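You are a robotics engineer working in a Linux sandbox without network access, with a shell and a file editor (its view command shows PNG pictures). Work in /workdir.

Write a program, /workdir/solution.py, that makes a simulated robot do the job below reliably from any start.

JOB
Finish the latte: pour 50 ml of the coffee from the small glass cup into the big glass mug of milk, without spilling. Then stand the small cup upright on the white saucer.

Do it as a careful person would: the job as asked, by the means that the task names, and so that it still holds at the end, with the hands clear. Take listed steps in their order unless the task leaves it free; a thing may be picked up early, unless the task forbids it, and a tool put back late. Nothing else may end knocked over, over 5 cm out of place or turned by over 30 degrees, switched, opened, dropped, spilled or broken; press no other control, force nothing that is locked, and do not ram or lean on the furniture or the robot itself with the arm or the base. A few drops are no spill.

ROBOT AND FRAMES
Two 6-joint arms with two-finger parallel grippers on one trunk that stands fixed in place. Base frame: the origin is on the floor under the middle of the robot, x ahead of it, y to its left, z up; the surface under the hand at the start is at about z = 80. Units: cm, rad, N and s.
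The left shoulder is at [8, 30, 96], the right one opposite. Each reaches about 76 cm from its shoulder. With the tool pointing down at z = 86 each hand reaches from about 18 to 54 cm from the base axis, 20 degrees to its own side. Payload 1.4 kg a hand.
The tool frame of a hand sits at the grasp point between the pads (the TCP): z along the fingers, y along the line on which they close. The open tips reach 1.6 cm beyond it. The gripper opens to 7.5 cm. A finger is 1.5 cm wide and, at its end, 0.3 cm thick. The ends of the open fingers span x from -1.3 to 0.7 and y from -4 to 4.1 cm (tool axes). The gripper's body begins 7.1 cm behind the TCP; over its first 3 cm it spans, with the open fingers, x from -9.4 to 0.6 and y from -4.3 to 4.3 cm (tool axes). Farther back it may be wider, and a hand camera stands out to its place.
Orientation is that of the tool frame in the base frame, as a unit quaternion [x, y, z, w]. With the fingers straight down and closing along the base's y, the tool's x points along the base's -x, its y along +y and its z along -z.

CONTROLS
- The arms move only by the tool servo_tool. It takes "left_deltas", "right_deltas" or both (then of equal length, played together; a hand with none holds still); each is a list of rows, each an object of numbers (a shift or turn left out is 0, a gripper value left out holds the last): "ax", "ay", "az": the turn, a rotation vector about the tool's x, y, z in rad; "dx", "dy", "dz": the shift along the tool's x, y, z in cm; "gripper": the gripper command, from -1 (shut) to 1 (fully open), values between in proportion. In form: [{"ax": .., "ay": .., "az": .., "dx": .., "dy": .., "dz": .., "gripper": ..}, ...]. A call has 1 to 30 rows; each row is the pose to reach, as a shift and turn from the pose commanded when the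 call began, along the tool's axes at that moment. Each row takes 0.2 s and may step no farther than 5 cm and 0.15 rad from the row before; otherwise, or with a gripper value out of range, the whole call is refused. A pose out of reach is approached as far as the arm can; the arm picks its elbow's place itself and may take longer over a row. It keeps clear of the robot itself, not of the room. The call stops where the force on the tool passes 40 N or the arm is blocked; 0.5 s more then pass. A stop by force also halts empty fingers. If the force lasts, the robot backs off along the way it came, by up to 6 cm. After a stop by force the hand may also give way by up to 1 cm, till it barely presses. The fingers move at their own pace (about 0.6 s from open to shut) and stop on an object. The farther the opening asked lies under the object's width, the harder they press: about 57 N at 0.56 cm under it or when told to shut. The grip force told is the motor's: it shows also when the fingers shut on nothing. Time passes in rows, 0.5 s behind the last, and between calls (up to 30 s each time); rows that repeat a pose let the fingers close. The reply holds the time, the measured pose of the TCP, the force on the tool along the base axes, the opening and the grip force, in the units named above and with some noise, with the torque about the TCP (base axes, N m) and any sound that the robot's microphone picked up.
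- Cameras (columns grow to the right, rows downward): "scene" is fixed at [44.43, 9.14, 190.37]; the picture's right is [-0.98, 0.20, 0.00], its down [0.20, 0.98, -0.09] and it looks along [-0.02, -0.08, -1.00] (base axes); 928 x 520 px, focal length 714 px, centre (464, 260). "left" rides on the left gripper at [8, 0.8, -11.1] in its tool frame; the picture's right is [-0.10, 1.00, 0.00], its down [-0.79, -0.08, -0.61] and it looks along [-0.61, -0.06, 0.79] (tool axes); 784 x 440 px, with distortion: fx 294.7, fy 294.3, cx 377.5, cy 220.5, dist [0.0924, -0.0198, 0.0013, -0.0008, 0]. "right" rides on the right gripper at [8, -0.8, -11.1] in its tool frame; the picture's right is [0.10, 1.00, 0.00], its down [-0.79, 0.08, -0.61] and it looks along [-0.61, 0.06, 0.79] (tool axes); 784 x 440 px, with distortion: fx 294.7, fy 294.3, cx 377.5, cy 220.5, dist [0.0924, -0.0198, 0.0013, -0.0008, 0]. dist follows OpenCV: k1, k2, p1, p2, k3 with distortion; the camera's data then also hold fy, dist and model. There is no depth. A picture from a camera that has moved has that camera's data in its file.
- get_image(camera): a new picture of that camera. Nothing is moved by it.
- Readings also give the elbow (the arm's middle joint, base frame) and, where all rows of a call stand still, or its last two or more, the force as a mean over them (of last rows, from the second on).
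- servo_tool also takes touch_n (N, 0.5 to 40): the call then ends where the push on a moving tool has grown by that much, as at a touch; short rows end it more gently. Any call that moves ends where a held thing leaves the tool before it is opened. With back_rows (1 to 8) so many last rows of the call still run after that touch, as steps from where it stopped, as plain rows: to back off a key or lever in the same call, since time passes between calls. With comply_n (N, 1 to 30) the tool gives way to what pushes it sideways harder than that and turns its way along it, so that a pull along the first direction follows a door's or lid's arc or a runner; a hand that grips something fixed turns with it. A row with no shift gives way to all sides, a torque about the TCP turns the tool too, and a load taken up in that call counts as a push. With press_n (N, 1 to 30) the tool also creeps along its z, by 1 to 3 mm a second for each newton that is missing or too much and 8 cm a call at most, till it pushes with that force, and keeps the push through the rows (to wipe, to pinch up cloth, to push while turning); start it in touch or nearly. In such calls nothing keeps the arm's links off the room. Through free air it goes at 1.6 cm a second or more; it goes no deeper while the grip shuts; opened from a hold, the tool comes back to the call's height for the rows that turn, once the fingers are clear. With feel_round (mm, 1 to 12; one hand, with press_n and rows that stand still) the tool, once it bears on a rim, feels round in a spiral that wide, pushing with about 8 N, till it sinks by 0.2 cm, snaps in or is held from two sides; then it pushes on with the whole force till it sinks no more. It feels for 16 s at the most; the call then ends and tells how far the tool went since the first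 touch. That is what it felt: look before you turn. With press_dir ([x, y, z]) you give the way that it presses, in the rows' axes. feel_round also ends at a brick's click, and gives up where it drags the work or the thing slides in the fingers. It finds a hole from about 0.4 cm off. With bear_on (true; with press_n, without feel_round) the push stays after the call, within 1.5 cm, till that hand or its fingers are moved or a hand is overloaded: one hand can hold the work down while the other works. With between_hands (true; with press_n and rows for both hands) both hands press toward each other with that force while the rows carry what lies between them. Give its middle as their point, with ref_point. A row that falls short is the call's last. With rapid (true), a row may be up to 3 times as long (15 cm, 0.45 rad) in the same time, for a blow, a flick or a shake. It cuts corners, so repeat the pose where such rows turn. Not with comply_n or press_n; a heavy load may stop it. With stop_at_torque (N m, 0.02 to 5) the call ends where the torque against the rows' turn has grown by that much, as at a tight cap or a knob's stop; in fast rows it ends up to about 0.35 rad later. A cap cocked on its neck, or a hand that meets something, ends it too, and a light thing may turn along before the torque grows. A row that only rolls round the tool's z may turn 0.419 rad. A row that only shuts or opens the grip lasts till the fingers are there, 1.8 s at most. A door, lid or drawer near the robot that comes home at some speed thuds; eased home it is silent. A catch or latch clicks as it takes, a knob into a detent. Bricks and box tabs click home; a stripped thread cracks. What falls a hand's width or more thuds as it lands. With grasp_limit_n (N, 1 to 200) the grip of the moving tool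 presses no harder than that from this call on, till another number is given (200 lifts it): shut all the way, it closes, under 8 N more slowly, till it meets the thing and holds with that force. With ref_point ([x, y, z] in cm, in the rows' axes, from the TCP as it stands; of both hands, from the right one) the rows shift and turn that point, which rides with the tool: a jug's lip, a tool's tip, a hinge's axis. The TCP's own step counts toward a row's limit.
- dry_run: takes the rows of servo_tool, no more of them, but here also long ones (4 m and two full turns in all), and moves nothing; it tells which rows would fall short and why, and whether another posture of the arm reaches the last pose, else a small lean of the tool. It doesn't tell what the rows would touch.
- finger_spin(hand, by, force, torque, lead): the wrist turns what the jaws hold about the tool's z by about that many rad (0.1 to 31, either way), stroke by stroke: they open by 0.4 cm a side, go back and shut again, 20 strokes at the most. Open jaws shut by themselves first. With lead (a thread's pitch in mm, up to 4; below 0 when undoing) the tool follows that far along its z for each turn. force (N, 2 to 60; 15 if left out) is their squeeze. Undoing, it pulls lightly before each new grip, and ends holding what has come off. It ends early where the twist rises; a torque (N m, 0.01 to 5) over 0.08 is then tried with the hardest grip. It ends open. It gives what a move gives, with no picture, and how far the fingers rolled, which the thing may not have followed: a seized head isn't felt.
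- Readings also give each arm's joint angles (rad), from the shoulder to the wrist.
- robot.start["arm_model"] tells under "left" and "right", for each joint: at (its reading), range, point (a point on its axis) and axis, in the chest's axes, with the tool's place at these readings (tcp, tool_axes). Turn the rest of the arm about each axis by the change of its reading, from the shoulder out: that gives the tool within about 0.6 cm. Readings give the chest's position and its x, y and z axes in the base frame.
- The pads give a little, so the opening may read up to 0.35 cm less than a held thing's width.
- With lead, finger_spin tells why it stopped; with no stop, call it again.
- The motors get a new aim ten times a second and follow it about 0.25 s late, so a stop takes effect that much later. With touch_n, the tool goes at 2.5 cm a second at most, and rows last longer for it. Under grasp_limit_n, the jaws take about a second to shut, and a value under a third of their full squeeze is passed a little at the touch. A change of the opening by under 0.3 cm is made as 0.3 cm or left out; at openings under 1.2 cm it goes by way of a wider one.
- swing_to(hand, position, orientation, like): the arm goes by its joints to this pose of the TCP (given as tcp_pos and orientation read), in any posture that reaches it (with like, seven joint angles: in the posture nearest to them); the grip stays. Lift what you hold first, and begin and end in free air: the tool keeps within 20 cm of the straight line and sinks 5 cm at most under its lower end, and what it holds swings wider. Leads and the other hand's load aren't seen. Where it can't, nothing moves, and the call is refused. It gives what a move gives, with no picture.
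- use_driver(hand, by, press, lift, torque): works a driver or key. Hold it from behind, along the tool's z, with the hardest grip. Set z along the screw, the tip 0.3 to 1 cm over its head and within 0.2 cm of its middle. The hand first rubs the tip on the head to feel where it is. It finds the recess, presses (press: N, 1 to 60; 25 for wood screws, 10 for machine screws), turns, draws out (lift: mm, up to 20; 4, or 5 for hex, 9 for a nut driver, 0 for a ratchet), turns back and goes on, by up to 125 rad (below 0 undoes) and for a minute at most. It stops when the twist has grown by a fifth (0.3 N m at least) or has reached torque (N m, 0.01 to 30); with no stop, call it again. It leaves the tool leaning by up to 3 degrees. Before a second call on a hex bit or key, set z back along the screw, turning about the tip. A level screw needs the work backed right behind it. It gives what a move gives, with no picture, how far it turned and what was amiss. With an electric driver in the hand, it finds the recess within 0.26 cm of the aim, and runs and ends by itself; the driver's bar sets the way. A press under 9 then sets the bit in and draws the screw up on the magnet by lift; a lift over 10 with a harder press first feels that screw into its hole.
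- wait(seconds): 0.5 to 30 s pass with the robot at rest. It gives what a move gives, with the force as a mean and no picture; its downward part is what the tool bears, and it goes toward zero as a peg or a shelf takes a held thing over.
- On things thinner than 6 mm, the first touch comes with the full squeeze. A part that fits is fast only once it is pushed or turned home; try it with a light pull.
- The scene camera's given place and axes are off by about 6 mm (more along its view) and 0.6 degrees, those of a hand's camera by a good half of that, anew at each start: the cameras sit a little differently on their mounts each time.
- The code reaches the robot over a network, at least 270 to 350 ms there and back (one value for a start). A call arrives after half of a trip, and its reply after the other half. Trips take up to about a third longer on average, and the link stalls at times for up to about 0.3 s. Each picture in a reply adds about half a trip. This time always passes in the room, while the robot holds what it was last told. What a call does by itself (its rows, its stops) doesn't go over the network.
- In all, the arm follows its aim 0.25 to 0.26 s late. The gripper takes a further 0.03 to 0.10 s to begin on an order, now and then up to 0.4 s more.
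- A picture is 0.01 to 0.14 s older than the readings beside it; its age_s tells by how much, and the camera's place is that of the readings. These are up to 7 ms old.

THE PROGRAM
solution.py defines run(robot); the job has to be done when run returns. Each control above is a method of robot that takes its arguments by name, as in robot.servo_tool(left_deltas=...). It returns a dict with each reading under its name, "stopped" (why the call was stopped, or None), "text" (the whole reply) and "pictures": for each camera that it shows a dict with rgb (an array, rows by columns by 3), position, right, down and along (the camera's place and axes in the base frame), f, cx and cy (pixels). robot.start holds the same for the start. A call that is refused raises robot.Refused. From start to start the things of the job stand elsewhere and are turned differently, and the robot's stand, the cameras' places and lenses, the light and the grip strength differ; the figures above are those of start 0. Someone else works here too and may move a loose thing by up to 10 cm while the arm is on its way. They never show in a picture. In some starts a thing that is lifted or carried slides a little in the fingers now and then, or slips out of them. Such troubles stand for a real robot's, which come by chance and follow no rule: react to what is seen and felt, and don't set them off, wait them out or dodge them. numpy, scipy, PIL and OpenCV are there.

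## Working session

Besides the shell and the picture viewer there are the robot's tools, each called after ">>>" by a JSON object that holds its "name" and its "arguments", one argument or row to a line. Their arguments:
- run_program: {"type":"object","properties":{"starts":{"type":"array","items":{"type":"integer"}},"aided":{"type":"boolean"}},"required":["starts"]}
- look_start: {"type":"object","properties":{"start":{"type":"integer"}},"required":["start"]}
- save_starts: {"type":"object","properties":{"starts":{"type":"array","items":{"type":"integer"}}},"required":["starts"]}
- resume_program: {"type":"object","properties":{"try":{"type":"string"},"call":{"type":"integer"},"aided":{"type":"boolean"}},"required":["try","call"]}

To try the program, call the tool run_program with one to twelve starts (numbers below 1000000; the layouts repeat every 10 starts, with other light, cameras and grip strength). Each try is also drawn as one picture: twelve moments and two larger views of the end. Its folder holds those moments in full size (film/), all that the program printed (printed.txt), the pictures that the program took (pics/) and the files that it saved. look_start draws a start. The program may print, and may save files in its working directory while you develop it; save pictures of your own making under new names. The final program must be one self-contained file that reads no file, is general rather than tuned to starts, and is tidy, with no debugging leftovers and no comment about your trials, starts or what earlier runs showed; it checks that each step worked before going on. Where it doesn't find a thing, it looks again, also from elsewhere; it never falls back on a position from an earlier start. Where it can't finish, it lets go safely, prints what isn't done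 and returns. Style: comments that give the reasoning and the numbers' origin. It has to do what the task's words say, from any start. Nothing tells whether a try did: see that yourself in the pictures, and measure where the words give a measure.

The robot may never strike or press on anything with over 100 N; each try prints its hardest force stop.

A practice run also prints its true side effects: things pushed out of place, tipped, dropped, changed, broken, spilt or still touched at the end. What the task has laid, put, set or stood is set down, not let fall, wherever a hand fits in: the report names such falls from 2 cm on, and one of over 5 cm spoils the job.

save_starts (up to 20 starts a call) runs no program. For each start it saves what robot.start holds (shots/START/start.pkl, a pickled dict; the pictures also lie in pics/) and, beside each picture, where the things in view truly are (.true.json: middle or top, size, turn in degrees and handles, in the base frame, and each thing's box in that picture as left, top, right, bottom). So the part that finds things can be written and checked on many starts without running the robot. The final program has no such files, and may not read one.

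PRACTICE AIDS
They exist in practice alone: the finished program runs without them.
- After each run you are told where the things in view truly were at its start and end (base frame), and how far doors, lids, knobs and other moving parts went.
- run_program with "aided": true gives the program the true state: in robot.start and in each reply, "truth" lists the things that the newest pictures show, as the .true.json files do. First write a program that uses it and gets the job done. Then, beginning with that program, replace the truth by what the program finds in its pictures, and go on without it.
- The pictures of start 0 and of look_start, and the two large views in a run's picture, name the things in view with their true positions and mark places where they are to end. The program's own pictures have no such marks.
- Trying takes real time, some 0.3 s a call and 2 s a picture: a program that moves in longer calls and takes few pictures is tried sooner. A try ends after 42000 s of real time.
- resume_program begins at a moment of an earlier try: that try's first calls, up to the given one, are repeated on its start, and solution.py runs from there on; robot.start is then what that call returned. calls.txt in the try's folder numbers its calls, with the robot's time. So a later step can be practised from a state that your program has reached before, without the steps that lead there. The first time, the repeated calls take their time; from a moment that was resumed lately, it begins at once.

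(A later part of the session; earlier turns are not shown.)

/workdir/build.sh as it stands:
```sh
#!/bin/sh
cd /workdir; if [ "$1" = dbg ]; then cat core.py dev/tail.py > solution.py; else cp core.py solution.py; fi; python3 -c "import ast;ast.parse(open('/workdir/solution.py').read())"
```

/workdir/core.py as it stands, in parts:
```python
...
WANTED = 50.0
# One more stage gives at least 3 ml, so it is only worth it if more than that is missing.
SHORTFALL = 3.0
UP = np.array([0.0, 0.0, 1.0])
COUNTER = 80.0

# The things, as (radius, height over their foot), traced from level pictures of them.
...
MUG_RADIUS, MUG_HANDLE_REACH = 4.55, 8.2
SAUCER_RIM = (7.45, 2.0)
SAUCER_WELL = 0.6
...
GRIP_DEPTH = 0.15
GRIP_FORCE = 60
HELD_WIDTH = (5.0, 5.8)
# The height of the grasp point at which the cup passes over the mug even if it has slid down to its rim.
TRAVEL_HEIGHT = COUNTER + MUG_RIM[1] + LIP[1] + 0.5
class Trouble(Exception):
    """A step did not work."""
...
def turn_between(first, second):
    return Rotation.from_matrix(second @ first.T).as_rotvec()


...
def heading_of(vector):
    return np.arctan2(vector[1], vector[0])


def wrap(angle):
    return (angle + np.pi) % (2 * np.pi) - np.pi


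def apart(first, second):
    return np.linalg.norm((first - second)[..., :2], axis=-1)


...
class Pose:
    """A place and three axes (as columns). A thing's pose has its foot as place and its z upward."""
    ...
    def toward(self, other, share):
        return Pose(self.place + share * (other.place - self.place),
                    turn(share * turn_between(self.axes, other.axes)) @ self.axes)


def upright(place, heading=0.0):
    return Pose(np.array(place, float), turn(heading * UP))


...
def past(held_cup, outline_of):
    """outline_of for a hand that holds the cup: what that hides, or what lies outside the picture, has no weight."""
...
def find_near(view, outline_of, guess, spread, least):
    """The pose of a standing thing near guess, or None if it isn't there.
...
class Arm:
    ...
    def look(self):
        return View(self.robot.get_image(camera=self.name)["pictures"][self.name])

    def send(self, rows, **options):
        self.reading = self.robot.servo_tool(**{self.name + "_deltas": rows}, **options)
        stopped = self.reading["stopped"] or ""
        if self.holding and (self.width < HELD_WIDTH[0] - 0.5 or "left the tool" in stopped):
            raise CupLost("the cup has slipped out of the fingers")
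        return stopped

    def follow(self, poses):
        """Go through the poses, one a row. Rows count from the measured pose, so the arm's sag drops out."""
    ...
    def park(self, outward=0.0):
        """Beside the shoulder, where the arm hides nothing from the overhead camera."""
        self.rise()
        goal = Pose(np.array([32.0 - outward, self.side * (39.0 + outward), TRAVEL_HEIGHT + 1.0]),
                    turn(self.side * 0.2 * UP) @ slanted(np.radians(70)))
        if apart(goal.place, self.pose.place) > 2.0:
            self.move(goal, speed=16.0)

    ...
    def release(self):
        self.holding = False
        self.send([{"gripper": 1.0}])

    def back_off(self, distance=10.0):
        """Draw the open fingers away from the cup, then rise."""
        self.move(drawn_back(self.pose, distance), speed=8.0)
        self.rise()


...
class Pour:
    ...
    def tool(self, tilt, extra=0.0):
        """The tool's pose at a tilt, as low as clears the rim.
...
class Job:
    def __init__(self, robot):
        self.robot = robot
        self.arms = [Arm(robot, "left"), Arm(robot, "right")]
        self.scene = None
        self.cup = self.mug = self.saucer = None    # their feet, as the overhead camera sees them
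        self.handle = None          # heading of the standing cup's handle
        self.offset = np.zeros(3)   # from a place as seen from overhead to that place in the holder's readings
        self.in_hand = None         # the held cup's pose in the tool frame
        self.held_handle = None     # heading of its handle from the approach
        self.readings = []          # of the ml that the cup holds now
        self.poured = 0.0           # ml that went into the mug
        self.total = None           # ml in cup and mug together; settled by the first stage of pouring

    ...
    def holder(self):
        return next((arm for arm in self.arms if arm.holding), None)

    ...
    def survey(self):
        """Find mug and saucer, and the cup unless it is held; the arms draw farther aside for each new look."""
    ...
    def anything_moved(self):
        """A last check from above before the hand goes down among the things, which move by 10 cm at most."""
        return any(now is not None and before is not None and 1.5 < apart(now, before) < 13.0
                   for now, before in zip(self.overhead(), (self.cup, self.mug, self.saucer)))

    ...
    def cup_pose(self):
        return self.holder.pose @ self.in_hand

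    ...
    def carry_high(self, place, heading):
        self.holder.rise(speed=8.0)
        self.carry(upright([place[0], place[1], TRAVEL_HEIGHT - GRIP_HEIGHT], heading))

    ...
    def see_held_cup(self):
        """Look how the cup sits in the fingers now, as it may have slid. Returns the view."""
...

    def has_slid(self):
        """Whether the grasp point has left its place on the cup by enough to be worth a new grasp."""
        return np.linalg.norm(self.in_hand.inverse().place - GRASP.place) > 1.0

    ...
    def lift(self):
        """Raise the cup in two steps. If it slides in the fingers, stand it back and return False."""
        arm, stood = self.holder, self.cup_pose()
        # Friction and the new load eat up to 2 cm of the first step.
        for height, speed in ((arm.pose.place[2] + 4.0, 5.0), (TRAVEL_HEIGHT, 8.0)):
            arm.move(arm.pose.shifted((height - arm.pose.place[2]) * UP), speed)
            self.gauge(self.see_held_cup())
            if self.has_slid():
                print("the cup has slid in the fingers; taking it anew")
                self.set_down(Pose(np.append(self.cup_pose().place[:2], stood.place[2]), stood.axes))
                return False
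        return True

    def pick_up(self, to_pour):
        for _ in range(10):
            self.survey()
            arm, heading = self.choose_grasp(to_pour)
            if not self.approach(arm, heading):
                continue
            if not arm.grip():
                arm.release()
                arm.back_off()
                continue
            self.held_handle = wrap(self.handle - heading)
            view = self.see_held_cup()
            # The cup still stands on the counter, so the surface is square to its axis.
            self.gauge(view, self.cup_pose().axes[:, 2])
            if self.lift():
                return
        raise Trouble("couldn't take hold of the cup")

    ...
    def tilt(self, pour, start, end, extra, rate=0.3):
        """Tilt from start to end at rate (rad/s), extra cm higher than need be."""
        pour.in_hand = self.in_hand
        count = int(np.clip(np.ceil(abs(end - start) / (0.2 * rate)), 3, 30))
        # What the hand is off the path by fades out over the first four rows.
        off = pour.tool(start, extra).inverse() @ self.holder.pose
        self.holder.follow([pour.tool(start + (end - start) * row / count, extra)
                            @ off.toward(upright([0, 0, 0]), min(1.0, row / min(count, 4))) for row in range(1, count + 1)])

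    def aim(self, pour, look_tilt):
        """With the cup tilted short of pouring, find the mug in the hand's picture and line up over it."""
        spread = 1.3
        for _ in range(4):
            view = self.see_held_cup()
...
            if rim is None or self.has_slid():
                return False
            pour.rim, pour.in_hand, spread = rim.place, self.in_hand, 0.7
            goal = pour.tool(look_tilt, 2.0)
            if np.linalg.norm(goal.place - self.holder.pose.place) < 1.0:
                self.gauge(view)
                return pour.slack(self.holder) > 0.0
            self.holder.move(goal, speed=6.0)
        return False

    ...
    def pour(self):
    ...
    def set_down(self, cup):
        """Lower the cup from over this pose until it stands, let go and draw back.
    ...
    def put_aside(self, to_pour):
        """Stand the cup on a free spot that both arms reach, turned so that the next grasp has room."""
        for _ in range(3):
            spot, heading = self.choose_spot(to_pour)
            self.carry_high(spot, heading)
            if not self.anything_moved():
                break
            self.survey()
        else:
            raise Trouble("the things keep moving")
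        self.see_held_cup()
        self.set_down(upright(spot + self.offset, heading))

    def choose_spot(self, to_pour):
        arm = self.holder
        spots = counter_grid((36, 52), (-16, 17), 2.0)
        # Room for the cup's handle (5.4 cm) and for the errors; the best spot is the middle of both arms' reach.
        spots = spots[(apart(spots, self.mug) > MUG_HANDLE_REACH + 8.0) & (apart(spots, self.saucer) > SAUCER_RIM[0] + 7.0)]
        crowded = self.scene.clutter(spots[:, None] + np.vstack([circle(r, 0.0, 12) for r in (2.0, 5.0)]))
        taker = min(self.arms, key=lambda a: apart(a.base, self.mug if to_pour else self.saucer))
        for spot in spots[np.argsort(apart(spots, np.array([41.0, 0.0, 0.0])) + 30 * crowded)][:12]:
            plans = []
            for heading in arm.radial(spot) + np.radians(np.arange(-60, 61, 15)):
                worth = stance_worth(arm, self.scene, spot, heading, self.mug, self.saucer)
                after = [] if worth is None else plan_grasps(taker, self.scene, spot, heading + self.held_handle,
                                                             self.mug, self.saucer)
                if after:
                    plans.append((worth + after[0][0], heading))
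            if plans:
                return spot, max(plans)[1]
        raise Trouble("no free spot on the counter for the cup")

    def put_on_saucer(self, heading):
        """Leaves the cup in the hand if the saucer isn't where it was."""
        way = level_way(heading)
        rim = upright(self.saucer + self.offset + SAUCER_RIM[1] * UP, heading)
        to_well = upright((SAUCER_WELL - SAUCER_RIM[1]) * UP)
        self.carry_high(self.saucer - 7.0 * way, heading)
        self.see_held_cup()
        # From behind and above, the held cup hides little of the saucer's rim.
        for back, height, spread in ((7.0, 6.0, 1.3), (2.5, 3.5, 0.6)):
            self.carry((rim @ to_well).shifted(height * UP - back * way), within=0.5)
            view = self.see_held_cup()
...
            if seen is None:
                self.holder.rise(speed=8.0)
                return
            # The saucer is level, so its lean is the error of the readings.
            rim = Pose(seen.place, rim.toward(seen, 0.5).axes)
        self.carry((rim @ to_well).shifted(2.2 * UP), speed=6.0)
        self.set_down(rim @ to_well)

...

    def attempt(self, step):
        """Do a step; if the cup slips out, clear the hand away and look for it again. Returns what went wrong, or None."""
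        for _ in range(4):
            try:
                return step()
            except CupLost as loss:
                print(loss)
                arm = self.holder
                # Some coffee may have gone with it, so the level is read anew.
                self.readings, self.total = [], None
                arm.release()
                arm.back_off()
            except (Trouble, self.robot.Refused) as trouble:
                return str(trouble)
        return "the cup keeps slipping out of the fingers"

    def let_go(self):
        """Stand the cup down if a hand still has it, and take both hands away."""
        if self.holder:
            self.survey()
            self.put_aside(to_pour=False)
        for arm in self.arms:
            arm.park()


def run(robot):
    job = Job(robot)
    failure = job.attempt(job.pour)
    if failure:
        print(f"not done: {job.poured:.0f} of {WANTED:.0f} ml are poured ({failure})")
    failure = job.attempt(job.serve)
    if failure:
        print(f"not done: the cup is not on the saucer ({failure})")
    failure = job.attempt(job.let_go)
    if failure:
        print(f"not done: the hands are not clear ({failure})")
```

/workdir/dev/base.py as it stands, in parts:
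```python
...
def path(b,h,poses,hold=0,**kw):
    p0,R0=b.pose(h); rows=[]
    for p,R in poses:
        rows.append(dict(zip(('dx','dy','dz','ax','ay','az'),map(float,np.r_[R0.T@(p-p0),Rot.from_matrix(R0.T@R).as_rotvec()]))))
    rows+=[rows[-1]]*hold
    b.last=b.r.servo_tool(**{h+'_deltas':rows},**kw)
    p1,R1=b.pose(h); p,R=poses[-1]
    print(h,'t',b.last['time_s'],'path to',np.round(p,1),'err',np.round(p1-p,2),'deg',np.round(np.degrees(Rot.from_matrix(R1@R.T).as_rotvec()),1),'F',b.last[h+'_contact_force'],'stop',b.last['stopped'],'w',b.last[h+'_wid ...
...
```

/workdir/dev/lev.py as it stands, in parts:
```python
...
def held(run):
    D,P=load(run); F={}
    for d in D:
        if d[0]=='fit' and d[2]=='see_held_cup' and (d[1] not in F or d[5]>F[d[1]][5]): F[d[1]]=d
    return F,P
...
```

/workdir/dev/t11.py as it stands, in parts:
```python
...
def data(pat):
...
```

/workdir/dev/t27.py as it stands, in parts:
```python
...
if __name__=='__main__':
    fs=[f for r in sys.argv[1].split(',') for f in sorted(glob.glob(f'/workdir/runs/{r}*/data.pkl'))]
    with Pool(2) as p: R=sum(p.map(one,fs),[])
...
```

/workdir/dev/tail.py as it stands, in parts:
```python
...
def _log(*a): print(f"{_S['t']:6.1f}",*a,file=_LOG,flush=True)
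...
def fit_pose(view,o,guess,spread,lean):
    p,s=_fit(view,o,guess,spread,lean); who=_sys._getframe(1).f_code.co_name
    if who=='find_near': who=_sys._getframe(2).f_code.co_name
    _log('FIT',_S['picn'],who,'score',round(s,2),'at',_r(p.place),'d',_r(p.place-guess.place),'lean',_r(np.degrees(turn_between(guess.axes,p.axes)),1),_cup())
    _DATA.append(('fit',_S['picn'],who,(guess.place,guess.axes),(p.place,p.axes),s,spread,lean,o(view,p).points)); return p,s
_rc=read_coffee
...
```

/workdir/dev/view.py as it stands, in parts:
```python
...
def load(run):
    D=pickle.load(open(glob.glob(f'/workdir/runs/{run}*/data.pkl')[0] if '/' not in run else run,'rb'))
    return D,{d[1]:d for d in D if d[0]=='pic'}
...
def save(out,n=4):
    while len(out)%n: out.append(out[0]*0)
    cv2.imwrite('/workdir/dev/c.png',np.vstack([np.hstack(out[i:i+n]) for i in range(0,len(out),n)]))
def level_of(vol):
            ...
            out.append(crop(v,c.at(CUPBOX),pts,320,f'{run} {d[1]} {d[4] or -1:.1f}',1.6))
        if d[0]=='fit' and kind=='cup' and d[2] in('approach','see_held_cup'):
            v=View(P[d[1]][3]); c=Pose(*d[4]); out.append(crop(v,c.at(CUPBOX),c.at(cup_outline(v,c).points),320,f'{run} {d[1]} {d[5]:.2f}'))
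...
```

```bash
cd /workdir/dev && cat > t28.py <<'EOF'
"""where the cup ends on the saucer, along and across the approach"""
import sys,glob,re; sys.path.insert(0,'/workdir/dev')
from view import *
rows=[]
for f in [f for r in sys.argv[1].split(',') for f in sorted(glob.glob(f'/workdir/runs/{r}*/data.pkl'))]:
    L=open(f.replace('data.pkl','log.txt')).read().splitlines()
    S=eval([l for l in L if 'SURVEY' in l][-1].split('SURVEY ')[1])
    if S[0] is None: continue
    D,P=load(f); fits=[d for d in D if d[0]=='fit']; k=max(i for i,d in enumerate(fits) if d[2]=='put_on_saucer')
    sau=Pose(*fits[k][4]); held=Pose(*[d for d in fits[:k] if d[2]=='see_held_cup'][-1][4]); way=held.axes[:,0]*[1,1,0]; way/=np.linalg.norm(way)
    off=np.array(S[0])-S[2]
    tcp=lambda l:np.array(eval(re.search(r'(\[[^\]]*\]) w ',l)[1]))
    i=max(i for i,l in enumerate(L) if 'FIT' in l and 'put_on_saucer' in l); look=tcp([l for l in L[:i] if ' # ' in l][-1])
    down=[tcp(l) for l in L[i:] if 'move<set_down' in l]; rel=tcp([l for l in L[i:] if 'release' in l][0])
    inh=held.place-look
    e=lambda t:(t+inh-sau.place)@way
    rows.append((off@way,off@np.cross(UP,way),e(down[-4]),e(down[-2]),e(rel),sau.place[2]-1.4-(down[-2]+inh)[2],np.degrees(turn_between(held.axes,sau.axes)@np.cross(UP,way))))
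    print(f.split('/')[-2].ljust(13),'true along %+.1f across %+.1f | by readings: touch %+.1f pressed %+.1f release %+.1f | well-foot %+.2f  pitch %+.1f'%rows[-1])
print('mean',np.mean(rows,0).round(2),'sd',np.std(rows,0).round(2))
EOF
python3 t28.py 016,020,022,023
```

```text
016_start6    true along +0.6 across -0.2 | by readings: touch +0.1 pressed +0.3 release +0.2 | well-foot -0.00  pitch +0.2
016_start7    true along +0.6 across -0.1 | by readings: touch +0.1 pressed +0.1 release +0.1 | well-foot +0.08  pitch -1.0
016_start8    true along +0.2 across -0.2 | by readings: touch +0.3 pressed +0.1 release -0.0 | well-foot -0.01  pitch -1.6
016_start9    true along +0.3 across -0.1 | by readings: touch -0.1 pressed +0.4 release +0.4 | well-foot -0.01  pitch +0.0
020_start12   true along +0.4 across -0.1 | by readings: touch +0.0 pressed +0.2 release -0.1 | well-foot -0.01  pitch -0.2
020_start15   true along -0.6 across +0.1 | by readings: touch +0.0 pressed +0.5 release -0.3 | well-foot -0.01  pitch +0.5
020_start18   true along +0.7 across +0.2 | by readings: touch +0.3 pressed +0.3 release +0.0 | well-foot -0.04  pitch -0.7
020_start28   true along +0.4 across -0.0 | by readings: touch -0.0 pressed +0.3 release +0.2 | well-foot +0.02  pitch -0.6
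020_start38   true along +0.0 across +0.0 | by readings: touch +0.1 pressed +0.2 release -0.4 | well-foot -0.00  pitch +0.0
020_start39   true along +0.4 across +0.2 | by readings: touch +0.2 pressed +0.3 release +0.1 | well-foot -0.25  pitch -0.4
022_start100  true along +0.4 across +0.1 | by readings: touch +0.0 pressed +0.4 release +0.0 | well-foot +0.13  pitch -0.7
022_start101  true along +0.0 across +0.6 | by readings: touch -0.1 pressed +0.5 release -0.1 | well-foot +0.13  pitch -0.8
022_start102  true along +0.7 across +0.1 | by readings: touch +0.0 pressed +0.1 release +0.1 | well-foot +0.01  pitch -0.7
022_start103  true along +0.5 across -0.8 | by readings: touch -0.1 pressed +0.4 release +0.3 | well-foot -0.05  pitch +0.7
022_start104  true along +0.7 across +0.0 | by readings: touch +0.0 pressed +0.2 release -0.0 | well-foot +0.09  pitch -1.4
022_start105  true along +0.4 across -0.1 | by readings: touch -0.1 pressed +0.3 release -0.1 | well-foot -0.08  pitch +0.1
023_start100  true along +0.8 across +0.3 | by readings: touch +0.1 pressed +0.4 release +0.2 | well-foot +0.13  pitch -1.1
023_start106  true along +0.4 across +0.2 | by readings: touch +0.1 pressed +0.7 release +0.3 | well-foot -0.02  pitch +1.3
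023_start107  true along +1.3 across +0.3 | by readings: touch -0.1 pressed +0.4 release +0.2 | well-foot +0.05  pitch -2.0
023_start108  true along +0.4 across -0.0 | by readings: touch +0.2 pressed +0.4 release +0.2 | well-foot +0.01  pitch +0.0
023_start109  true along +0.9 across -0.2 | by readings: touch -0.1 pressed +0.3 release +0.2 | well-foot -0.03  pitch -1.2
023_start110  true along +0.6 across -0.1 | by readings: touch +0.1 pressed +0.6 release +0.0 | well-foot +0.03  pitch -0.1
mean [ 0.45  0.    0.05  0.33  0.06  0.01 -0.43] sd [0.36 0.26 0.12 0.15 0.18 0.08 0.76]
```

```bash
cd /workdir && cp core.py dev/core_023.py && python3 - <<'EOF'
s=open('core.py').read()
def rep(a,b):
    global s
    assert s.count(a)==1,a
    s=s.replace(a,b)
rep('''        to_well = upright((SAUCER_WELL - SAUCER_RIM[1]) * UP)
''','''        # The soft arm slips ahead by about 0.4 cm as it presses down, so it aims that much short.
        to_well = upright([-0.4, 0.0, SAUCER_WELL - SAUCER_RIM[1]])
''')
rep('''        for _ in range(3):
            spot, heading = self.choose_spot(to_pour)
            self.carry_high(spot, heading)
            if not self.anything_moved():
                break
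            self.survey()
''','''        for _ in range(3):
            self.survey()
            spot, heading = self.choose_spot(to_pour)
            self.carry_high(spot, heading)
            if not self.anything_moved():
                break
''')
rep('''        self.held_handle = None     # heading of its handle from the approach
''','''        self.held_handle = None     # heading of its handle from the approach
        self.taken_from = None      # its pose before it was lifted
''')
rep('''        arm, stood = self.holder, self.cup_pose()
''','''        arm, stood = self.holder, self.taken_from
''')
rep('''            self.held_handle = wrap(self.handle - heading)
            view = self.see_held_cup()
''','''            self.held_handle, self.taken_from = wrap(self.handle - heading), self.cup_pose()
            view = self.see_held_cup()
''')
old=s[s.index('    def attempt(self, step):'):s.index('def run(robot):')]
new='''    def attempt(self, step):
        """Do a step, or begin it anew from a fresh look. Returns what went wrong in the end, or None."""
        for _ in range(4):
            try:
                return step()
            except (Trouble, self.robot.Refused) as trouble:
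                failure = trouble
                print(failure)
            if isinstance(failure, CupLost):
                arm = self.holder
                # Some coffee may have gone with the cup, so the level is read anew.
                self.readings, self.total = [], None
                arm.release()
                arm.back_off()
        return failure

    def let_go(self):
        """Stand the cup down if a hand still has it, and take both hands away."""
        if self.holder:
            self.attempt(lambda: self.put_aside(to_pour=False))
        if self.holder:
            # With no free spot in sight, the best one is where the cup stood before.
            self.carry_high(self.taken_from.place, heading_of(self.taken_from.axes[:, 0]))
            self.set_down(self.taken_from)
        for arm in self.arms:
            arm.park()


'''
s=s.replace(old,new)
open('core.py','w').write(s)
EOF
sed -n '/def attempt/,$p' core.py
```

```text
    def attempt(self, step):
        """Do a step, or begin it anew from a fresh look. Returns what went wrong in the end, or None."""
        for _ in range(4):
            try:
                return step()
            except (Trouble, self.robot.Refused) as trouble:
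                failure = trouble
                print(failure)
            if isinstance(failure, CupLost):
                arm = self.holder
                # Some coffee may have gone with the cup, so the level is read anew.
                self.readings, self.total = [], None
                arm.release()
                arm.back_off()
        return failure

    def let_go(self):
        """Stand the cup down if a hand still has it, and take both hands away."""
        if self.holder:
            self.attempt(lambda: self.put_aside(to_pour=False))
        if self.holder:
            # With no free spot in sight, the best one is where the cup stood before.
            self.carry_high(self.taken_from.place, heading_of(self.taken_from.axes[:, 0]))
            self.set_down(self.taken_from)
        for arm in self.arms:
            arm.park()


def run(robot):
    job = Job(robot)
    failure = job.attempt(job.pour)
    if failure:
        print(f"not done: {job.poured:.0f} of {WANTED:.0f} ml are poured ({failure})")
    failure = job.attempt(job.serve)
    if failure:
        print(f"not done: the cup is not on the saucer ({failure})")
    failure = job.attempt(job.let_go)
    if failure:
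        print(f"not done: the hands are not clear ({failure})")
```

```bash
cd /workdir && cat > dev/faults.py <<'EOF'

# ======== false beliefs, to exercise the recovery paths (dev only) ========
_F={'case':None,'done':set()}
def _once(k):
    if k in _F['done']: return False
    _F['done'].add(k); print('INJECT',k); _log('INJECT',k); return True
_sv=Job.survey
def _survey(s):
    if _F['case']=='C' and s.poured>45:
        _once('saucer unseen'); raise Trouble("can't see the saucer")
    _sv(s)
    if _F['case'] is None: _F['case']='A' if s.saucer[0]<47 else 'B' if s.cup[1]>17 else 'C'
    c=_F['case']; who=_sys._getframe(1).f_code.co_name
    if c=='A' and who=='pick_up' and _once('cup off 7'): s.cup=s.cup+[0,-7,0]; _F['blind']=True
    elif c=='A' and who=='pour' and _once('mug off 8'): s.mug=s.mug+[-3,-7.5,0]
    elif c=='A' and who=='serve' and s.holder and _once('saucer off 3'): s.saucer=s.saucer+[2,2.3,0]
    elif c=='B' and who=='pick_up' and _once('cup off 3'): s.cup=s.cup+[1.5,-2.6,0]; _F['blind']=True
    elif c=='B' and who=='pour' and _once('mug off 3.5'): s.mug=s.mug+[2.5,-2.5,0]
    elif c=='B' and who=='serve' and s.holder and _once('saucer off 8'): s.saucer=s.saucer+[-6,5.3,0]
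Job.survey=_survey
_am=Job.anything_moved
Job.anything_moved=lambda s: False if _F.pop('blind',False) else _am(s)
_lf=Job.lift
def _lift(s):
    if _F['case']=='C' and _once('cup lost'):
        a=s.holder; a.release(); a.back_off(); a.holding=True; a.send([{'gripper':-1.0}])
    return _lf(s)
Job.lift=_lift
EOF
cat core.py dev/tail.py dev/faults.py > solution.py; python3 -c "import ast;ast.parse(open('solution.py').read())"
```

```text
(no output)
```

>>> {"name": "run_program", "arguments": {
  "starts": [3,8,2],
  "aided": true
}}

```text
start 3: the program ran to its end; ended at 215 s after 91 calls; force stops 0; side effects: none; picture: runs/024_start3/film.png
truly, at the start (base frame, cm): small glass cup middle [44.1, 7.6, 83.8], turned -128.0 degrees; double-wall glass mug middle [57.3, 19.2, 85.2], turned -179.0 degrees; saucer middle [44.5, -20.4, 81.0], turned 152.0 degrees; steam machine drip tray middle [54.2, 48.3, 82.8], turned -55.0 degrees; steam wand middle [57.1, 45.8, 94.0], turned to 0.0 degrees (shut 0.0, open 72.0); steam machine brew button middle [53.8, 44.7, 103.1], slid to -0.0 (shut 0.0, open 0.2); folding cup shelf middle [50.1, 52.9, 94.5], turned to 92.0 degrees (shut 0.0, open 92.0); cup size dial middle [53.2, 44.5, 106.3], turned to -50.0 degrees (shut -50.0, open 50.0); dark coffee capsule middle [68.3, -32.1, 81.8], turned -38.0 degrees; steam machine power switch middle [64.2, 48.2, 87.3], turned to 22.0 degrees (shut -22.0, open 22.0); decaf coffee capsule middle [67.4, -41.6, 81.8], turned 55.0 degrees; milk thermometer middle [67.9, 29.0, 81.2], turned 103.0 degrees; dark coffee capsule middle [72.8, -32.5, 81.8], turned 62.0 degrees; mild coffee capsule middle [72.7, -36.9, 81.8], turned 104.0 degrees; wooden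 capsule tray middle [72.5, -39.5, 80.9], turned -93.0 degrees; steam machine capsule lid middle [57.7, 50.8, 110.5], turned to -0.0 degrees (shut 0.0, open 100.0)
truly, at the end (base frame, cm): small glass cup middle [44.2, -22.0, 84.4], turned -95.0 degrees; double-wall glass mug middle [57.3, 19.2, 85.2], turned -179.0 degrees; saucer middle [44.5, -20.4, 81.0], turned 152.0 degrees; cup size dial middle [53.2, 44.5, 106.3], turned to -50.0 degrees (shut -50.0, open 50.0); steam machine brew button middle [53.8, 44.7, 103.1], slid to -0.0 (shut 0.0, open 0.2); folding cup shelf middle [50.1, 52.9, 94.5], turned to 92.0 degrees (shut 0.0, open 92.0); steam wand middle [57.1, 45.8, 94.0], turned to 0.0 degrees (shut 0.0, open 72.0); used vanilla coffee capsule middle [51.7, 38.7, 81.4], turned -86.0 degrees; steam machine drip tray middle [54.2, 48.3, 82.8], turned -55.0 degrees; steam machine capsule lid middle [57.7, 50.8, 110.5], turned to -0.0 degrees (shut 0.0, open 100.0); steam machine power switch middle [64.2, 48.2, 87.3], turned to 22.0 degrees (shut -22.0, open 22.0); steam espresso machine middle [66.4, 56.8, 95.6], turned -55.0 degrees; decaf coffee capsule middle [67.4, -41.6, 81.8], turned 55.0 degrees; dark coffee capsule middle [68.3, -32.1, 81.8], turned -38.0 degrees; decaf coffee capsule middle [72.3, -41.8, 81.8], turned -180.0 degrees
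truly, parts that move: steam wand turns from 0 (shut) to 72 (open) degrees: 0 at the start, 0 to 0 on the way, 0 at the end; steam machine brew button slides from 0 (shut) to 2 (open) mm: -0 at the start, -0 to -0 on the way, -0 at the end; folding cup shelf turns from 0 (shut) to 92 (open) degrees: 92 at the start, 92 to 92 on the way, 92 at the end; cup size dial turns from -50 (shut) to 50 (open) degrees: -50 at the start, -50 to -50 on the way, -50 at the end; steam machine power switch turns from -22 (shut) to 22 (open) degrees: 22 at the start, 22 to 22 on the way, 22 at the end; steam machine capsule lid turns from 0 (shut) to 100 (open) degrees: -0 at the start, -0 to -0 on the way, -0 at the end; milk spout turns from 0 (shut) to 75 (open) degrees: 0 at the start, 0 to 0 on the way, 0 at the end; frother button slides from 0 (shut) to 2 (open) mm: -0 at the start, -0 to -0 on the way, -0 at the end
INJECT cup off 7
INJECT mug off 8
25.0 ml poured, 44.9 ml left in the cup
50.9 ml poured, 19.0 ml left in the cup
INJECT saucer off 3

start 8: the program ran to its end; ended at 181 s after 79 calls; force stops 0; side effects: none; picture: runs/024_start8/film.png
truly, at the start (base frame, cm): small glass cup middle [34.1, 21.6, 83.8], turned 170.0 degrees; double-wall glass mug middle [52.0, 25.1, 85.2], turned 155.0 degrees; saucer middle [55.8, -12.1, 81.0], turned 15.0 degrees; used vanilla coffee capsule middle [51.7, 43.7, 81.4], turned -86.0 degrees; steam wand middle [57.1, 50.8, 94.0], turned to 0.0 degrees (shut 0.0, open 72.0); steam machine drip tray middle [54.2, 53.3, 82.8], turned -55.0 degrees; steam machine brew button middle [53.8, 49.7, 103.1], slid to -0.0 (shut 0.0, open 0.2); decaf coffee capsule middle [67.4, -36.6, 81.8], turned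 55.0 degrees; cup size dial middle [53.2, 49.5, 106.3], turned to -50.0 degrees (shut -50.0, open 50.0); dark coffee capsule middle [68.3, -27.1, 81.8], turned -38.0 degrees; folding cup shelf middle [50.1, 57.9, 94.5], turned to 92.0 degrees (shut 0.0, open 92.0); milk thermometer middle [67.9, 34.0, 81.2], turned 103.0 degrees; steam machine power switch middle [64.2, 53.2, 87.3], turned to 22.0 degrees (shut -22.0, open 22.0); mild coffee capsule middle [72.7, -31.9, 81.8], turned 104.0 degrees; decaf coffee capsule middle [72.3, -36.8, 81.8], turned -180.0 degrees; dark coffee capsule middle [72.8, -27.5, 81.8], turned 62.0 degrees
truly, at the end (base frame, cm): small glass cup middle [54.9, -11.5, 84.4], turned 151.0 degrees; double-wall glass mug middle [52.0, 25.1, 85.2], turned 156.0 degrees; saucer middle [55.8, -12.1, 81.0], turned 15.0 degrees; cup size dial middle [53.2, 49.5, 106.3], turned to -50.0 degrees (shut -50.0, open 50.0); steam machine brew button middle [53.8, 49.7, 103.1], slid to -0.0 (shut 0.0, open 0.2); folding cup shelf middle [50.1, 57.9, 94.5], turned to 92.0 degrees (shut 0.0, open 92.0); used vanilla coffee capsule middle [51.7, 43.7, 81.4], turned -86.0 degrees; steam wand middle [57.1, 50.8, 94.0], turned to 0.0 degrees (shut 0.0, open 72.0); steam machine drip tray middle [54.2, 53.3, 82.8], turned -55.0 degrees; steam machine power switch middle [64.2, 53.2, 87.3], turned to 22.0 degrees (shut -22.0, open 22.0); decaf coffee capsule middle [67.4, -36.6, 81.8], turned 55.0 degrees; steam espresso machine middle [66.4, 61.8, 95.6], turned -55.0 degrees; dark coffee capsule middle [68.3, -27.1, 81.8], turned -38.0 degrees; milk thermometer middle [67.9, 34.0, 81.2], turned 103.0 degrees; decaf coffee capsule middle [72.3, -36.8, 81.8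], turned -180.0 degrees; vanilla coffee capsule middle [72.2, -41.9, 81.8], turned 105.0 degrees
truly, parts that move: steam wand turns from 0 (shut) to 72 (open) degrees: 0 at the start, 0 to 0 on the way, 0 at the end; steam machine brew button slides from 0 (shut) to 2 (open) mm: -0 at the start, -0 to -0 on the way, -0 at the end; cup size dial turns from -50 (shut) to 50 (open) degrees: -50 at the start, -50 to -50 on the way, -50 at the end; folding cup shelf turns from 0 (shut) to 92 (open) degrees: 92 at the start, 92 to 92 on the way, 92 at the end; steam machine power switch turns from -22 (shut) to 22 (open) degrees: 22 at the start, 22 to 22 on the way, 22 at the end; frother button slides from 0 (shut) to 2 (open) mm: -0 at the start, -0 to -0 on the way, -0 at the end; milk spout turns from 0 (shut) to 75 (open) degrees: 0 at the start, 0 to 0 on the way, 0 at the end; froth dial turns from -60 (shut) to 60 (open) degrees: 60 at the start, 60 to 60 on the way, 60 at the end
INJECT cup off 3
INJECT mug off 3.5
32.2 ml poured, 37.6 ml left in the cup
51.1 ml poured, 18.7 ml left in the cup
INJECT saucer off 8

start 2: the program ran to its end; ended at 206 s after 94 calls; force stops 0; side effects: none; picture: runs/024_start2/film.png
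truly, at the start (base frame, cm): small glass cup middle [37.7, 7.2, 83.8], turned 178.0 degrees; double-wall glass mug middle [55.4, 17.2, 85.2], turned -173.0 degrees; saucer middle [51.8, -20.6, 81.0], turned -7.0 degrees; used vanilla coffee capsule middle [56.7, 38.7, 81.4], turned -86.0 degrees; steam machine drip tray middle [59.2, 48.3, 82.8], turned -55.0 degrees; steam wand middle [62.1, 45.8, 94.0], turned to 0.0 degrees (shut 0.0, open 72.0); folding cup shelf middle [55.1, 52.9, 94.5], turned to 92.0 degrees (shut 0.0, open 92.0); steam machine brew button middle [58.8, 44.7, 103.1], slid to -0.0 (shut 0.0, open 0.2); cup size dial middle [58.2, 44.5, 106.3], turned to -50.0 degrees (shut -50.0, open 50.0); dark coffee capsule middle [73.3, -32.1, 81.8], turned -38.0 degrees; steam machine power switch middle [69.2, 48.2, 87.3], turned to 22.0 degrees (shut -22.0, open 22.0); decaf coffee capsule middle [72.4, -41.6, 81.8], turned 55.0 degrees; milk thermometer middle [72.9, 29.0, 81.2], turned 103.0 degrees; steam machine capsule lid middle [62.7, 50.8, 110.5], turned to -0.0 degrees (shut 0.0, open 100.0); dark coffee capsule middle [77.8, -32.5, 81.8], turned 62.0 degrees; mild coffee capsule middle [77.7, -36.9, 81.8], turned 104.0 degrees
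truly, at the end (base frame, cm): small glass cup middle [37.6, 7.3, 83.8], turned 178.0 degrees; double-wall glass mug middle [55.4, 17.2, 85.2], turned -172.0 degrees; saucer middle [51.8, -20.6, 81.0], turned -7.0 degrees; folding cup shelf middle [55.1, 52.9, 94.5], turned to 92.0 degrees (shut 0.0, open 92.0); cup size dial middle [58.2, 44.5, 106.3], turned to -50.0 degrees (shut -50.0, open 50.0); steam machine brew button middle [58.8, 44.7, 103.1], slid to -0.0 (shut 0.0, open 0.2); used vanilla coffee capsule middle [56.7, 38.7, 81.4], turned -86.0 degrees; steam wand middle [62.1, 45.8, 94.0], turned to 0.0 degrees (shut 0.0, open 72.0); steam machine drip tray middle [59.2, 48.3, 82.8], turned -55.0 degrees; steam machine capsule lid middle [62.7, 50.8, 110.5], turned to -0.0 degrees (shut 0.0, open 100.0); steam machine power switch middle [69.2, 48.2, 87.3], turned to 22.0 degrees (shut -22.0, open 22.0); steam espresso machine middle [71.4, 56.8, 95.6], turned -55.0 degrees; decaf coffee capsule middle [72.4, -41.6, 81.8], turned 55.0 degrees
truly, parts that move: steam wand turns from 0 (shut) to 72 (open) degrees: 0 at the start, 0 to 0 on the way, 0 at the end; folding cup shelf turns from 0 (shut) to 92 (open) degrees: 92 at the start, 92 to 92 on the way, 92 at the end; steam machine brew button slides from 0 (shut) to 2 (open) mm: -0 at the start, -0 to -0 on the way, -0 at the end; cup size dial turns from -50 (shut) to 50 (open) degrees: -50 at the start, -50 to -50 on the way, -50 at the end; steam machine power switch turns from -22 (shut) to 22 (open) degrees: 22 at the start, 22 to 22 on the way, 22 at the end; steam machine capsule lid turns from 0 (shut) to 100 (open) degrees: -0 at the start, -0 to -0 on the way, -0 at the end; frother button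 slides from 0 (shut) to 2 (open) mm: -0 at the start, -0 to -0 on the way, -0 at the end; milk spout turns from 0 (shut) to 75 (open) degrees: 0 at the start, 0 to 0 on the way, 0 at the end
INJECT cup lost
the cup has slipped out of the fingers
32.5 ml poured, 37.0 ml left in the cup
48.9 ml poured, 20.6 ml left in the cup
INJECT saucer unseen
can't see the saucer
can't see the saucer
can't see the saucer
can't see the saucer
not done: the cup is not on the saucer (can't see the saucer)
can't see the saucer
can't see the saucer
can't see the saucer
can't see the saucer
```

```bash
cd /workdir && ./build.sh && for s in 3 8 2; do echo "--- $s"; grep -E "INJECT|SURVEY|FIT.*(approach|aim|put_on)" runs/024_start$s/log.txt | cut -c1-125; done; cd dev; python3 area.py 024
```

```text
--- 3
   8.4 SURVEY [[44.8, 9.0, 80.0], [59.2, 19.5, 80.0], [44.5, -19.8, 80.0], -126.0]
   8.4 INJECT cup off 7
  23.3 FIT 10 approach score 0.64 at [44.61, 9.07, 79.82] d [-0.19, 7.07, -0.18] lean [-1.2, 2.0, 0.0] [([44.1, 7.6, 83.8], -
  33.0 SURVEY [[44.8, 9.0, 80.0], [59.2, 19.5, 80.0], [44.5, -19.8, 80.0], -126.0]
  50.4 FIT 19 approach score 0.71 at [44.51, 8.52, 79.87] d [-0.29, -0.48, -0.13] lean [4.4, 4.1, -0.0] [([44.1, 7.6, 83.8], 
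  54.8 FIT 22 approach score 0.69 at [44.59, 8.73, 79.8] d [0.07, 0.21, -0.07] lean [-2.0, 1.2, 0.1] [([44.1, 7.6, 83.8], -12
  59.4 FIT 25 approach score 0.67 at [44.74, 9.32, 79.75] d [0.16, 0.58, -0.05] lean [-1.8, 0.1, 0.1] [([44.1, 7.6, 83.8], -1
  61.9 FIT 27 approach score 0.65 at [44.85, 9.52, 79.75] d [0.1, 0.2, 0.0] lean [-0.6, -0.1, 0.0] [([44.1, 7.6, 83.8], -128.
  64.4 FIT 29 approach score 0.61 at [44.88, 9.46, 79.77] d [0.03, -0.06, 0.01] lean [-1.0, -0.1, 0.0] [([44.1, 7.6, 83.8], -
  79.4 SURVEY [None, [59.2, 19.5, 80.0], [44.5, -19.8, 80.0], None]
  79.4 INJECT mug off 8
  96.7 FIT 42 aim score 0.55 at [57.86, 18.68, 89.86] d [1.95, 7.16, -0.31] lean [-0.4, 2.5, 0.0] [([54.2, 6.6, 98.0], -35.0,
 102.1 SURVEY [None, [59.2, 19.5, 80.0], [44.5, -19.8, 80.0], None]
 111.8 FIT 48 aim score 0.66 at [58.32, 19.07, 89.71] d [-0.6, 0.05, -0.46] lean [-1.1, 3.8, 0.0] [([58.3, 14.2, 99.1], -27.0
 116.6 FIT 50 aim score 0.61 at [58.25, 18.97, 89.75] d [-0.06, -0.1, 0.04] lean [-1.3, 3.4, 0.0] [([57.8, 14.3, 97.2], -27.0
 139.2 FIT 59 aim score 0.58 at [58.24, 19.0, 89.65] d [-0.01, 0.02, -0.11] lean [-0.8, 3.4, 0.0] [([56.7, 13.1, 98.3], -27.0
 171.4 SURVEY [None, [59.2, 19.5, 80.0], [44.5, -19.8, 80.0], None]
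 171.4 INJECT saucer off 3
 185.5 FIT 76 put_on_saucer score 0.77 at [44.14, -19.9, 81.31] d [-2.08, -1.92, -0.56] lean [-0.6, 2.0, -0.0] [([41.3, -14.3
 189.6 FIT 78 put_on_saucer score 0.72 at [44.38, -19.92, 81.42] d [0.24, -0.02, 0.11] lean [-0.0, 0.9, -0.0] [([42.1, -19.7,
 214.2 SURVEY [[44.2, -20.4, 80.6], [59.2, 19.5, 80.0], [44.5, -19.8, 80.0], -90.0]
--- 8
   8.6 SURVEY [[35.5, 20.7, 80.0], [53.5, 24.0, 80.0], [56.2, -12.3, 80.0], 165.0]
   8.6 INJECT cup off 3
  19.8 FIT 9 approach score 0.57 at [35.39, 21.5, 80.36] d [-1.61, 3.4, 0.36] lean [-0.1, -1.0, -0.0] [([34.1, 21.6, 83.8], 1
  24.1 FIT 12 approach score 0.56 at [35.28, 21.38, 80.31] d [-0.11, -0.12, -0.04] lean [-0.9, 0.4, -0.0] [([34.1, 21.6, 83.8
  29.2 FIT 15 approach score 0.68 at [35.15, 21.32, 80.16] d [-0.13, -0.07, -0.16] lean [0.1, 1.0, -0.0] [([34.1, 21.6, 83.8]
  44.3 SURVEY [None, [53.5, 24.0, 80.0], [56.2, -12.3, 80.0], None]
  44.3 INJECT mug off 3.5
  59.8 FIT 28 aim score 0.65 at [53.57, 24.29, 90.82] d [-0.82, -0.61, 0.17] lean [-0.7, 0.8, 0.0] [([51.1, 20.3, 97.8], -147
  64.4 FIT 30 aim score 0.64 at [53.48, 24.03, 90.87] d [-0.09, -0.26, 0.05] lean [-0.8, 0.8, 0.0] [([51.1, 19.8, 97.8], -147
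  88.4 FIT 39 aim score 0.64 at [53.22, 24.04, 91.13] d [-0.26, 0.01, 0.26] lean [0.0, 0.4, 0.0] [([49.7, 18.0, 97.7], -148.0
 118.1 SURVEY [None, [53.2, 23.7, 80.0], [56.2, -12.3, 80.0], None]
 118.1 INJECT saucer off 8
 133.2 FIT 55 put_on_saucer score 0.44 at [49.53, -1.4, 85.1] d [0.94, 2.19, 2.74] lean [1.2, 6.7, 0.1] [([41.8, 1.9, 89.9], 
 140.3 SURVEY [None, [53.2, 23.7, 80.0], [56.2, -12.3, 80.0], None]
 151.9 FIT 64 put_on_saucer score 0.85 at [56.3, -12.51, 82.84] d [1.71, -3.62, 0.49] lean [-1.6, -0.4, -0.0] [([47.9, -3.3, 
 157.7 FIT 67 put_on_saucer score 0.82 at [55.87, -12.9, 82.86] d [-0.44, -0.39, 0.02] lean [-0.9, -0.2, -0.0] [([53.1, -9.5,
 180.7 SURVEY [[56.2, -12.6, 80.6], [53.2, 23.7, 80.0], [56.2, -12.3, 80.0], 147.0]
--- 2
   8.6 SURVEY [[37.9, 8.1, 80.0], [56.5, 18.0, 80.0], [51.1, -20.1, 80.0], -177.0]
  24.8 FIT 10 approach score 0.59 at [39.43, 7.95, 79.39] d [1.53, -0.15, -0.61] lean [1.4, 1.3, 0.0] [([37.7, 7.2, 83.8], 17
  28.3 FIT 12 approach score 0.62 at [40.07, 7.74, 78.95] d [0.64, -0.21, -0.44] lean [1.6, 5.6, 0.1] [([37.7, 7.2, 83.8], 17
  33.4 FIT 15 approach score 0.55 at [39.81, 7.48, 79.35] d [-0.26, -0.26, 0.4] lean [-0.2, -1.6, -0.0] [([37.7, 7.2, 83.8], 
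  38.8 FIT 19 approach score 0.58 at [39.74, 7.35, 79.43] d [-0.06, -0.13, 0.08] lean [-0.1, -1.3, -0.0] [([37.7, 7.2, 83.8],
  44.7 INJECT cup lost
  63.6 SURVEY [[37.9, 8.1, 80.0], [56.5, 18.0, 80.0], [51.1, -20.1, 80.0], 180.0]
  82.0 FIT 37 approach score 0.59 at [39.44, 7.94, 79.38] d [1.54, -0.16, -0.62] lean [1.5, 1.5, 0.0] [([37.7, 7.3, 83.8], 17
  86.7 FIT 40 approach score 0.63 at [39.98, 7.77, 78.98] d [0.54, -0.17, -0.4] lean [1.7, 5.8, 0.1] [([37.7, 7.3, 83.8], 178
  93.2 FIT 44 approach score 0.53 at [39.84, 7.38, 79.34] d [-0.14, -0.4, 0.36] lean [-0.6, -2.3, -0.0] [([37.7, 7.3, 83.8], 
  95.9 FIT 46 approach score 0.58 at [39.65, 7.42, 79.41] d [-0.18, 0.04, 0.07] lean [-0.1, -1.1, -0.0] [([37.7, 7.3, 83.8], 
  98.7 FIT 48 approach score 0.58 at [39.64, 7.41, 79.4] d [-0.01, -0.01, -0.01] lean [0.2, -0.2, -0.0] [([37.7, 7.3, 83.8], 
 114.1 SURVEY [None, [56.5, 18.0, 80.0], [51.1, -20.1, 80.0], None]
 129.6 FIT 61 aim score 0.65 at [57.62, 17.71, 89.58] d [-0.42, -0.13, -0.1] lean [0.5, 3.4, 0.0] [([53.8, 13.3, 98.3], -163.
 152.4 FIT 70 aim score 0.6 at [57.56, 17.64, 89.58] d [-0.07, -0.07, 0.0] lean [0.4, 3.5, 0.0] [([52.5, 11.8, 98.3], -165.0,
 171.5 INJECT saucer unseen
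024 2:0.0 3:0.0 8:0.0 mean 0.00
```

```bash
cd /workdir && python3 - <<'EOF'
s=open('core.py').read()
def rep(a,b):
    global s
    assert s.count(a)==1,a
    s=s.replace(a,b)
rep('''    def has_slid(self):
''','''    def find_past_cup(self, view, outline_of, guess, spread, least):
        """The pose of the mug or the saucer in the holding hand's view, or None."""
        seen = find_near(view, past(self.cup_pose(), outline_of), guess, spread, least)
        if seen is None:
            # The offset is wrong if the cup was moved just before the hand saw it, so the next try goes without.
            self.offset = np.zeros(3)
        return seen

    def has_slid(self):
''')
rep("rim = find_near(view, past(self.cup_pose(), mug_outline), upright(pour.rim), spread, least=0.42)",
    "rim = self.find_past_cup(view, mug_outline, upright(pour.rim), spread, least=0.42)")
rep("seen = find_near(view, past(self.cup_pose(), saucer_outline), rim, spread, least=0.6)",
    "seen = self.find_past_cup(view, saucer_outline, rim, spread, least=0.6)")
rep('''                print(failure)
''','''                print(f"setback: {failure}")
''')
rep('''    if failure:
        print(f"not done: {job.poured:.0f} of {WANTED:.0f} ml are poured ({failure})")
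    failure = job.attempt(job.serve)
''','''    if failure or job.poured > WANTED + EXCESS:
        print(f"not done: the mug got {job.poured:.0f} ml instead of {WANTED:.0f}")
    failure = failure or job.attempt(job.serve)
''')
rep('''SHORTFALL = 3.0
''','''SHORTFALL = 3.0
# More than a tenth too much is reported as a miss.
EXCESS = 5.0
''')
rep('''GRIP_FORCE = 60
HELD_WIDTH = (5.0, 5.8)
''','''# In N: the gripper's full squeeze, which the glass bears.
GRIP_FORCE = 60
# The cup is 5.2 to 5.6 cm wide between the pads, which give a little.
HELD_WIDTH = (5.0, 5.8)
''')
open('core.py','w').write(s)
t=open('dev/tail.py').read()
t=t.replace("    if who=='find_near': who=_sys._getframe(2).f_code.co_name\n","    if who=='find_near': who=_sys._getframe(2).f_code.co_name\n    if who=='find_past_cup': who=_sys._getframe(3).f_code.co_name\n")
open('dev/tail.py','w').write(t)
EOF
./build.sh; cmp core.py solution.py && echo clean; python3 -m pyflakes solution.py 2>&1 | head; awk 'length>122 {print FILENAME": "FNR": "length}' solution.py; grep -n -i -E "open\(|pickle|truth|start [0-9]|layout|trial|debug|earlier|sleep" solution.py; grep -n "print(" solution.py; wc -l solution.py
```

```text
clean
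python3.13: No module named pyflakes
solution.py: 903: 124
solution.py: 1029: 124
863:                print("the cup has slid in the fingers; taking it anew")
931:        print(f"{self.poured:.1f} ml poured, {self.coffee:.1f} ml left in the cup")
1090:                print(f"setback: {failure}")
1115:        print(f"not done: the mug got {job.poured:.0f} ml instead of {WANTED:.0f}")
1118:        print(f"not done: the cup is not on the saucer ({failure})")
1121:        print(f"not done: the hands are not clear ({failure})")
1121 solution.py
```

```bash
cd /workdir && python3 - <<'EOF'
s=open('core.py').read()
def rep(a,b):
    global s
    assert s.count(a)==1,a
    s=s.replace(a,b)
rep('''        self.holder.follow([pour.tool(start + (end - start) * row / count, extra)
                            @ off.toward(upright([0, 0, 0]), min(1.0, row / min(count, 4))) for row in range(1, count + 1)])
''','''        self.holder.follow([pour.tool(start + (end - start) * row / count, extra)
                            @ off.toward(upright([0, 0, 0]), min(1.0, row / min(count, 4)))
                            for row in range(1, count + 1)])
''')
rep('''        spots = spots[(apart(spots, self.mug) > MUG_HANDLE_REACH + 8.0) & (apart(spots, self.saucer) > SAUCER_RIM[0] + 7.0)]
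''','''        spots = spots[(apart(spots, self.mug) > MUG_HANDLE_REACH + 8.0)
                      & (apart(spots, self.saucer) > SAUCER_RIM[0] + 7.0)]
''')
open('core.py','w').write(s)
import ast,re,builtins,symtable
t=ast.parse(s); names=[n.name for n in ast.walk(t) if isinstance(n,(ast.FunctionDef,ast.ClassDef))]+[x.id for n in t.body if isinstance(n,ast.Assign) for tg in n.targets for x in ast.walk(tg) if isinstance(x,ast.Name)]
print('unused:',[n for n in names if len(re.findall(r'\b'+n+r'\b',s))<2 and not n.startswith('__')])
top=symtable.symtable(s,'s','exec'); G={x.get_name() for x in top.get_symbols() if x.is_assigned() or x.is_imported() or x.is_namespace()}
def walk(tb):
    for x in tb.get_symbols():
        if x.is_global() and x.is_referenced() and x.get_name() not in G and not hasattr(builtins,x.get_name()): print('undefined',tb.get_name(),x.get_name())
    for c in tb.get_children(): walk(c)
walk(top)
EOF
./build.sh; cmp core.py solution.py && md5sum solution.py
```

```text
unused: []
57a23b652d5f631b5261c119507001e7  solution.py
```

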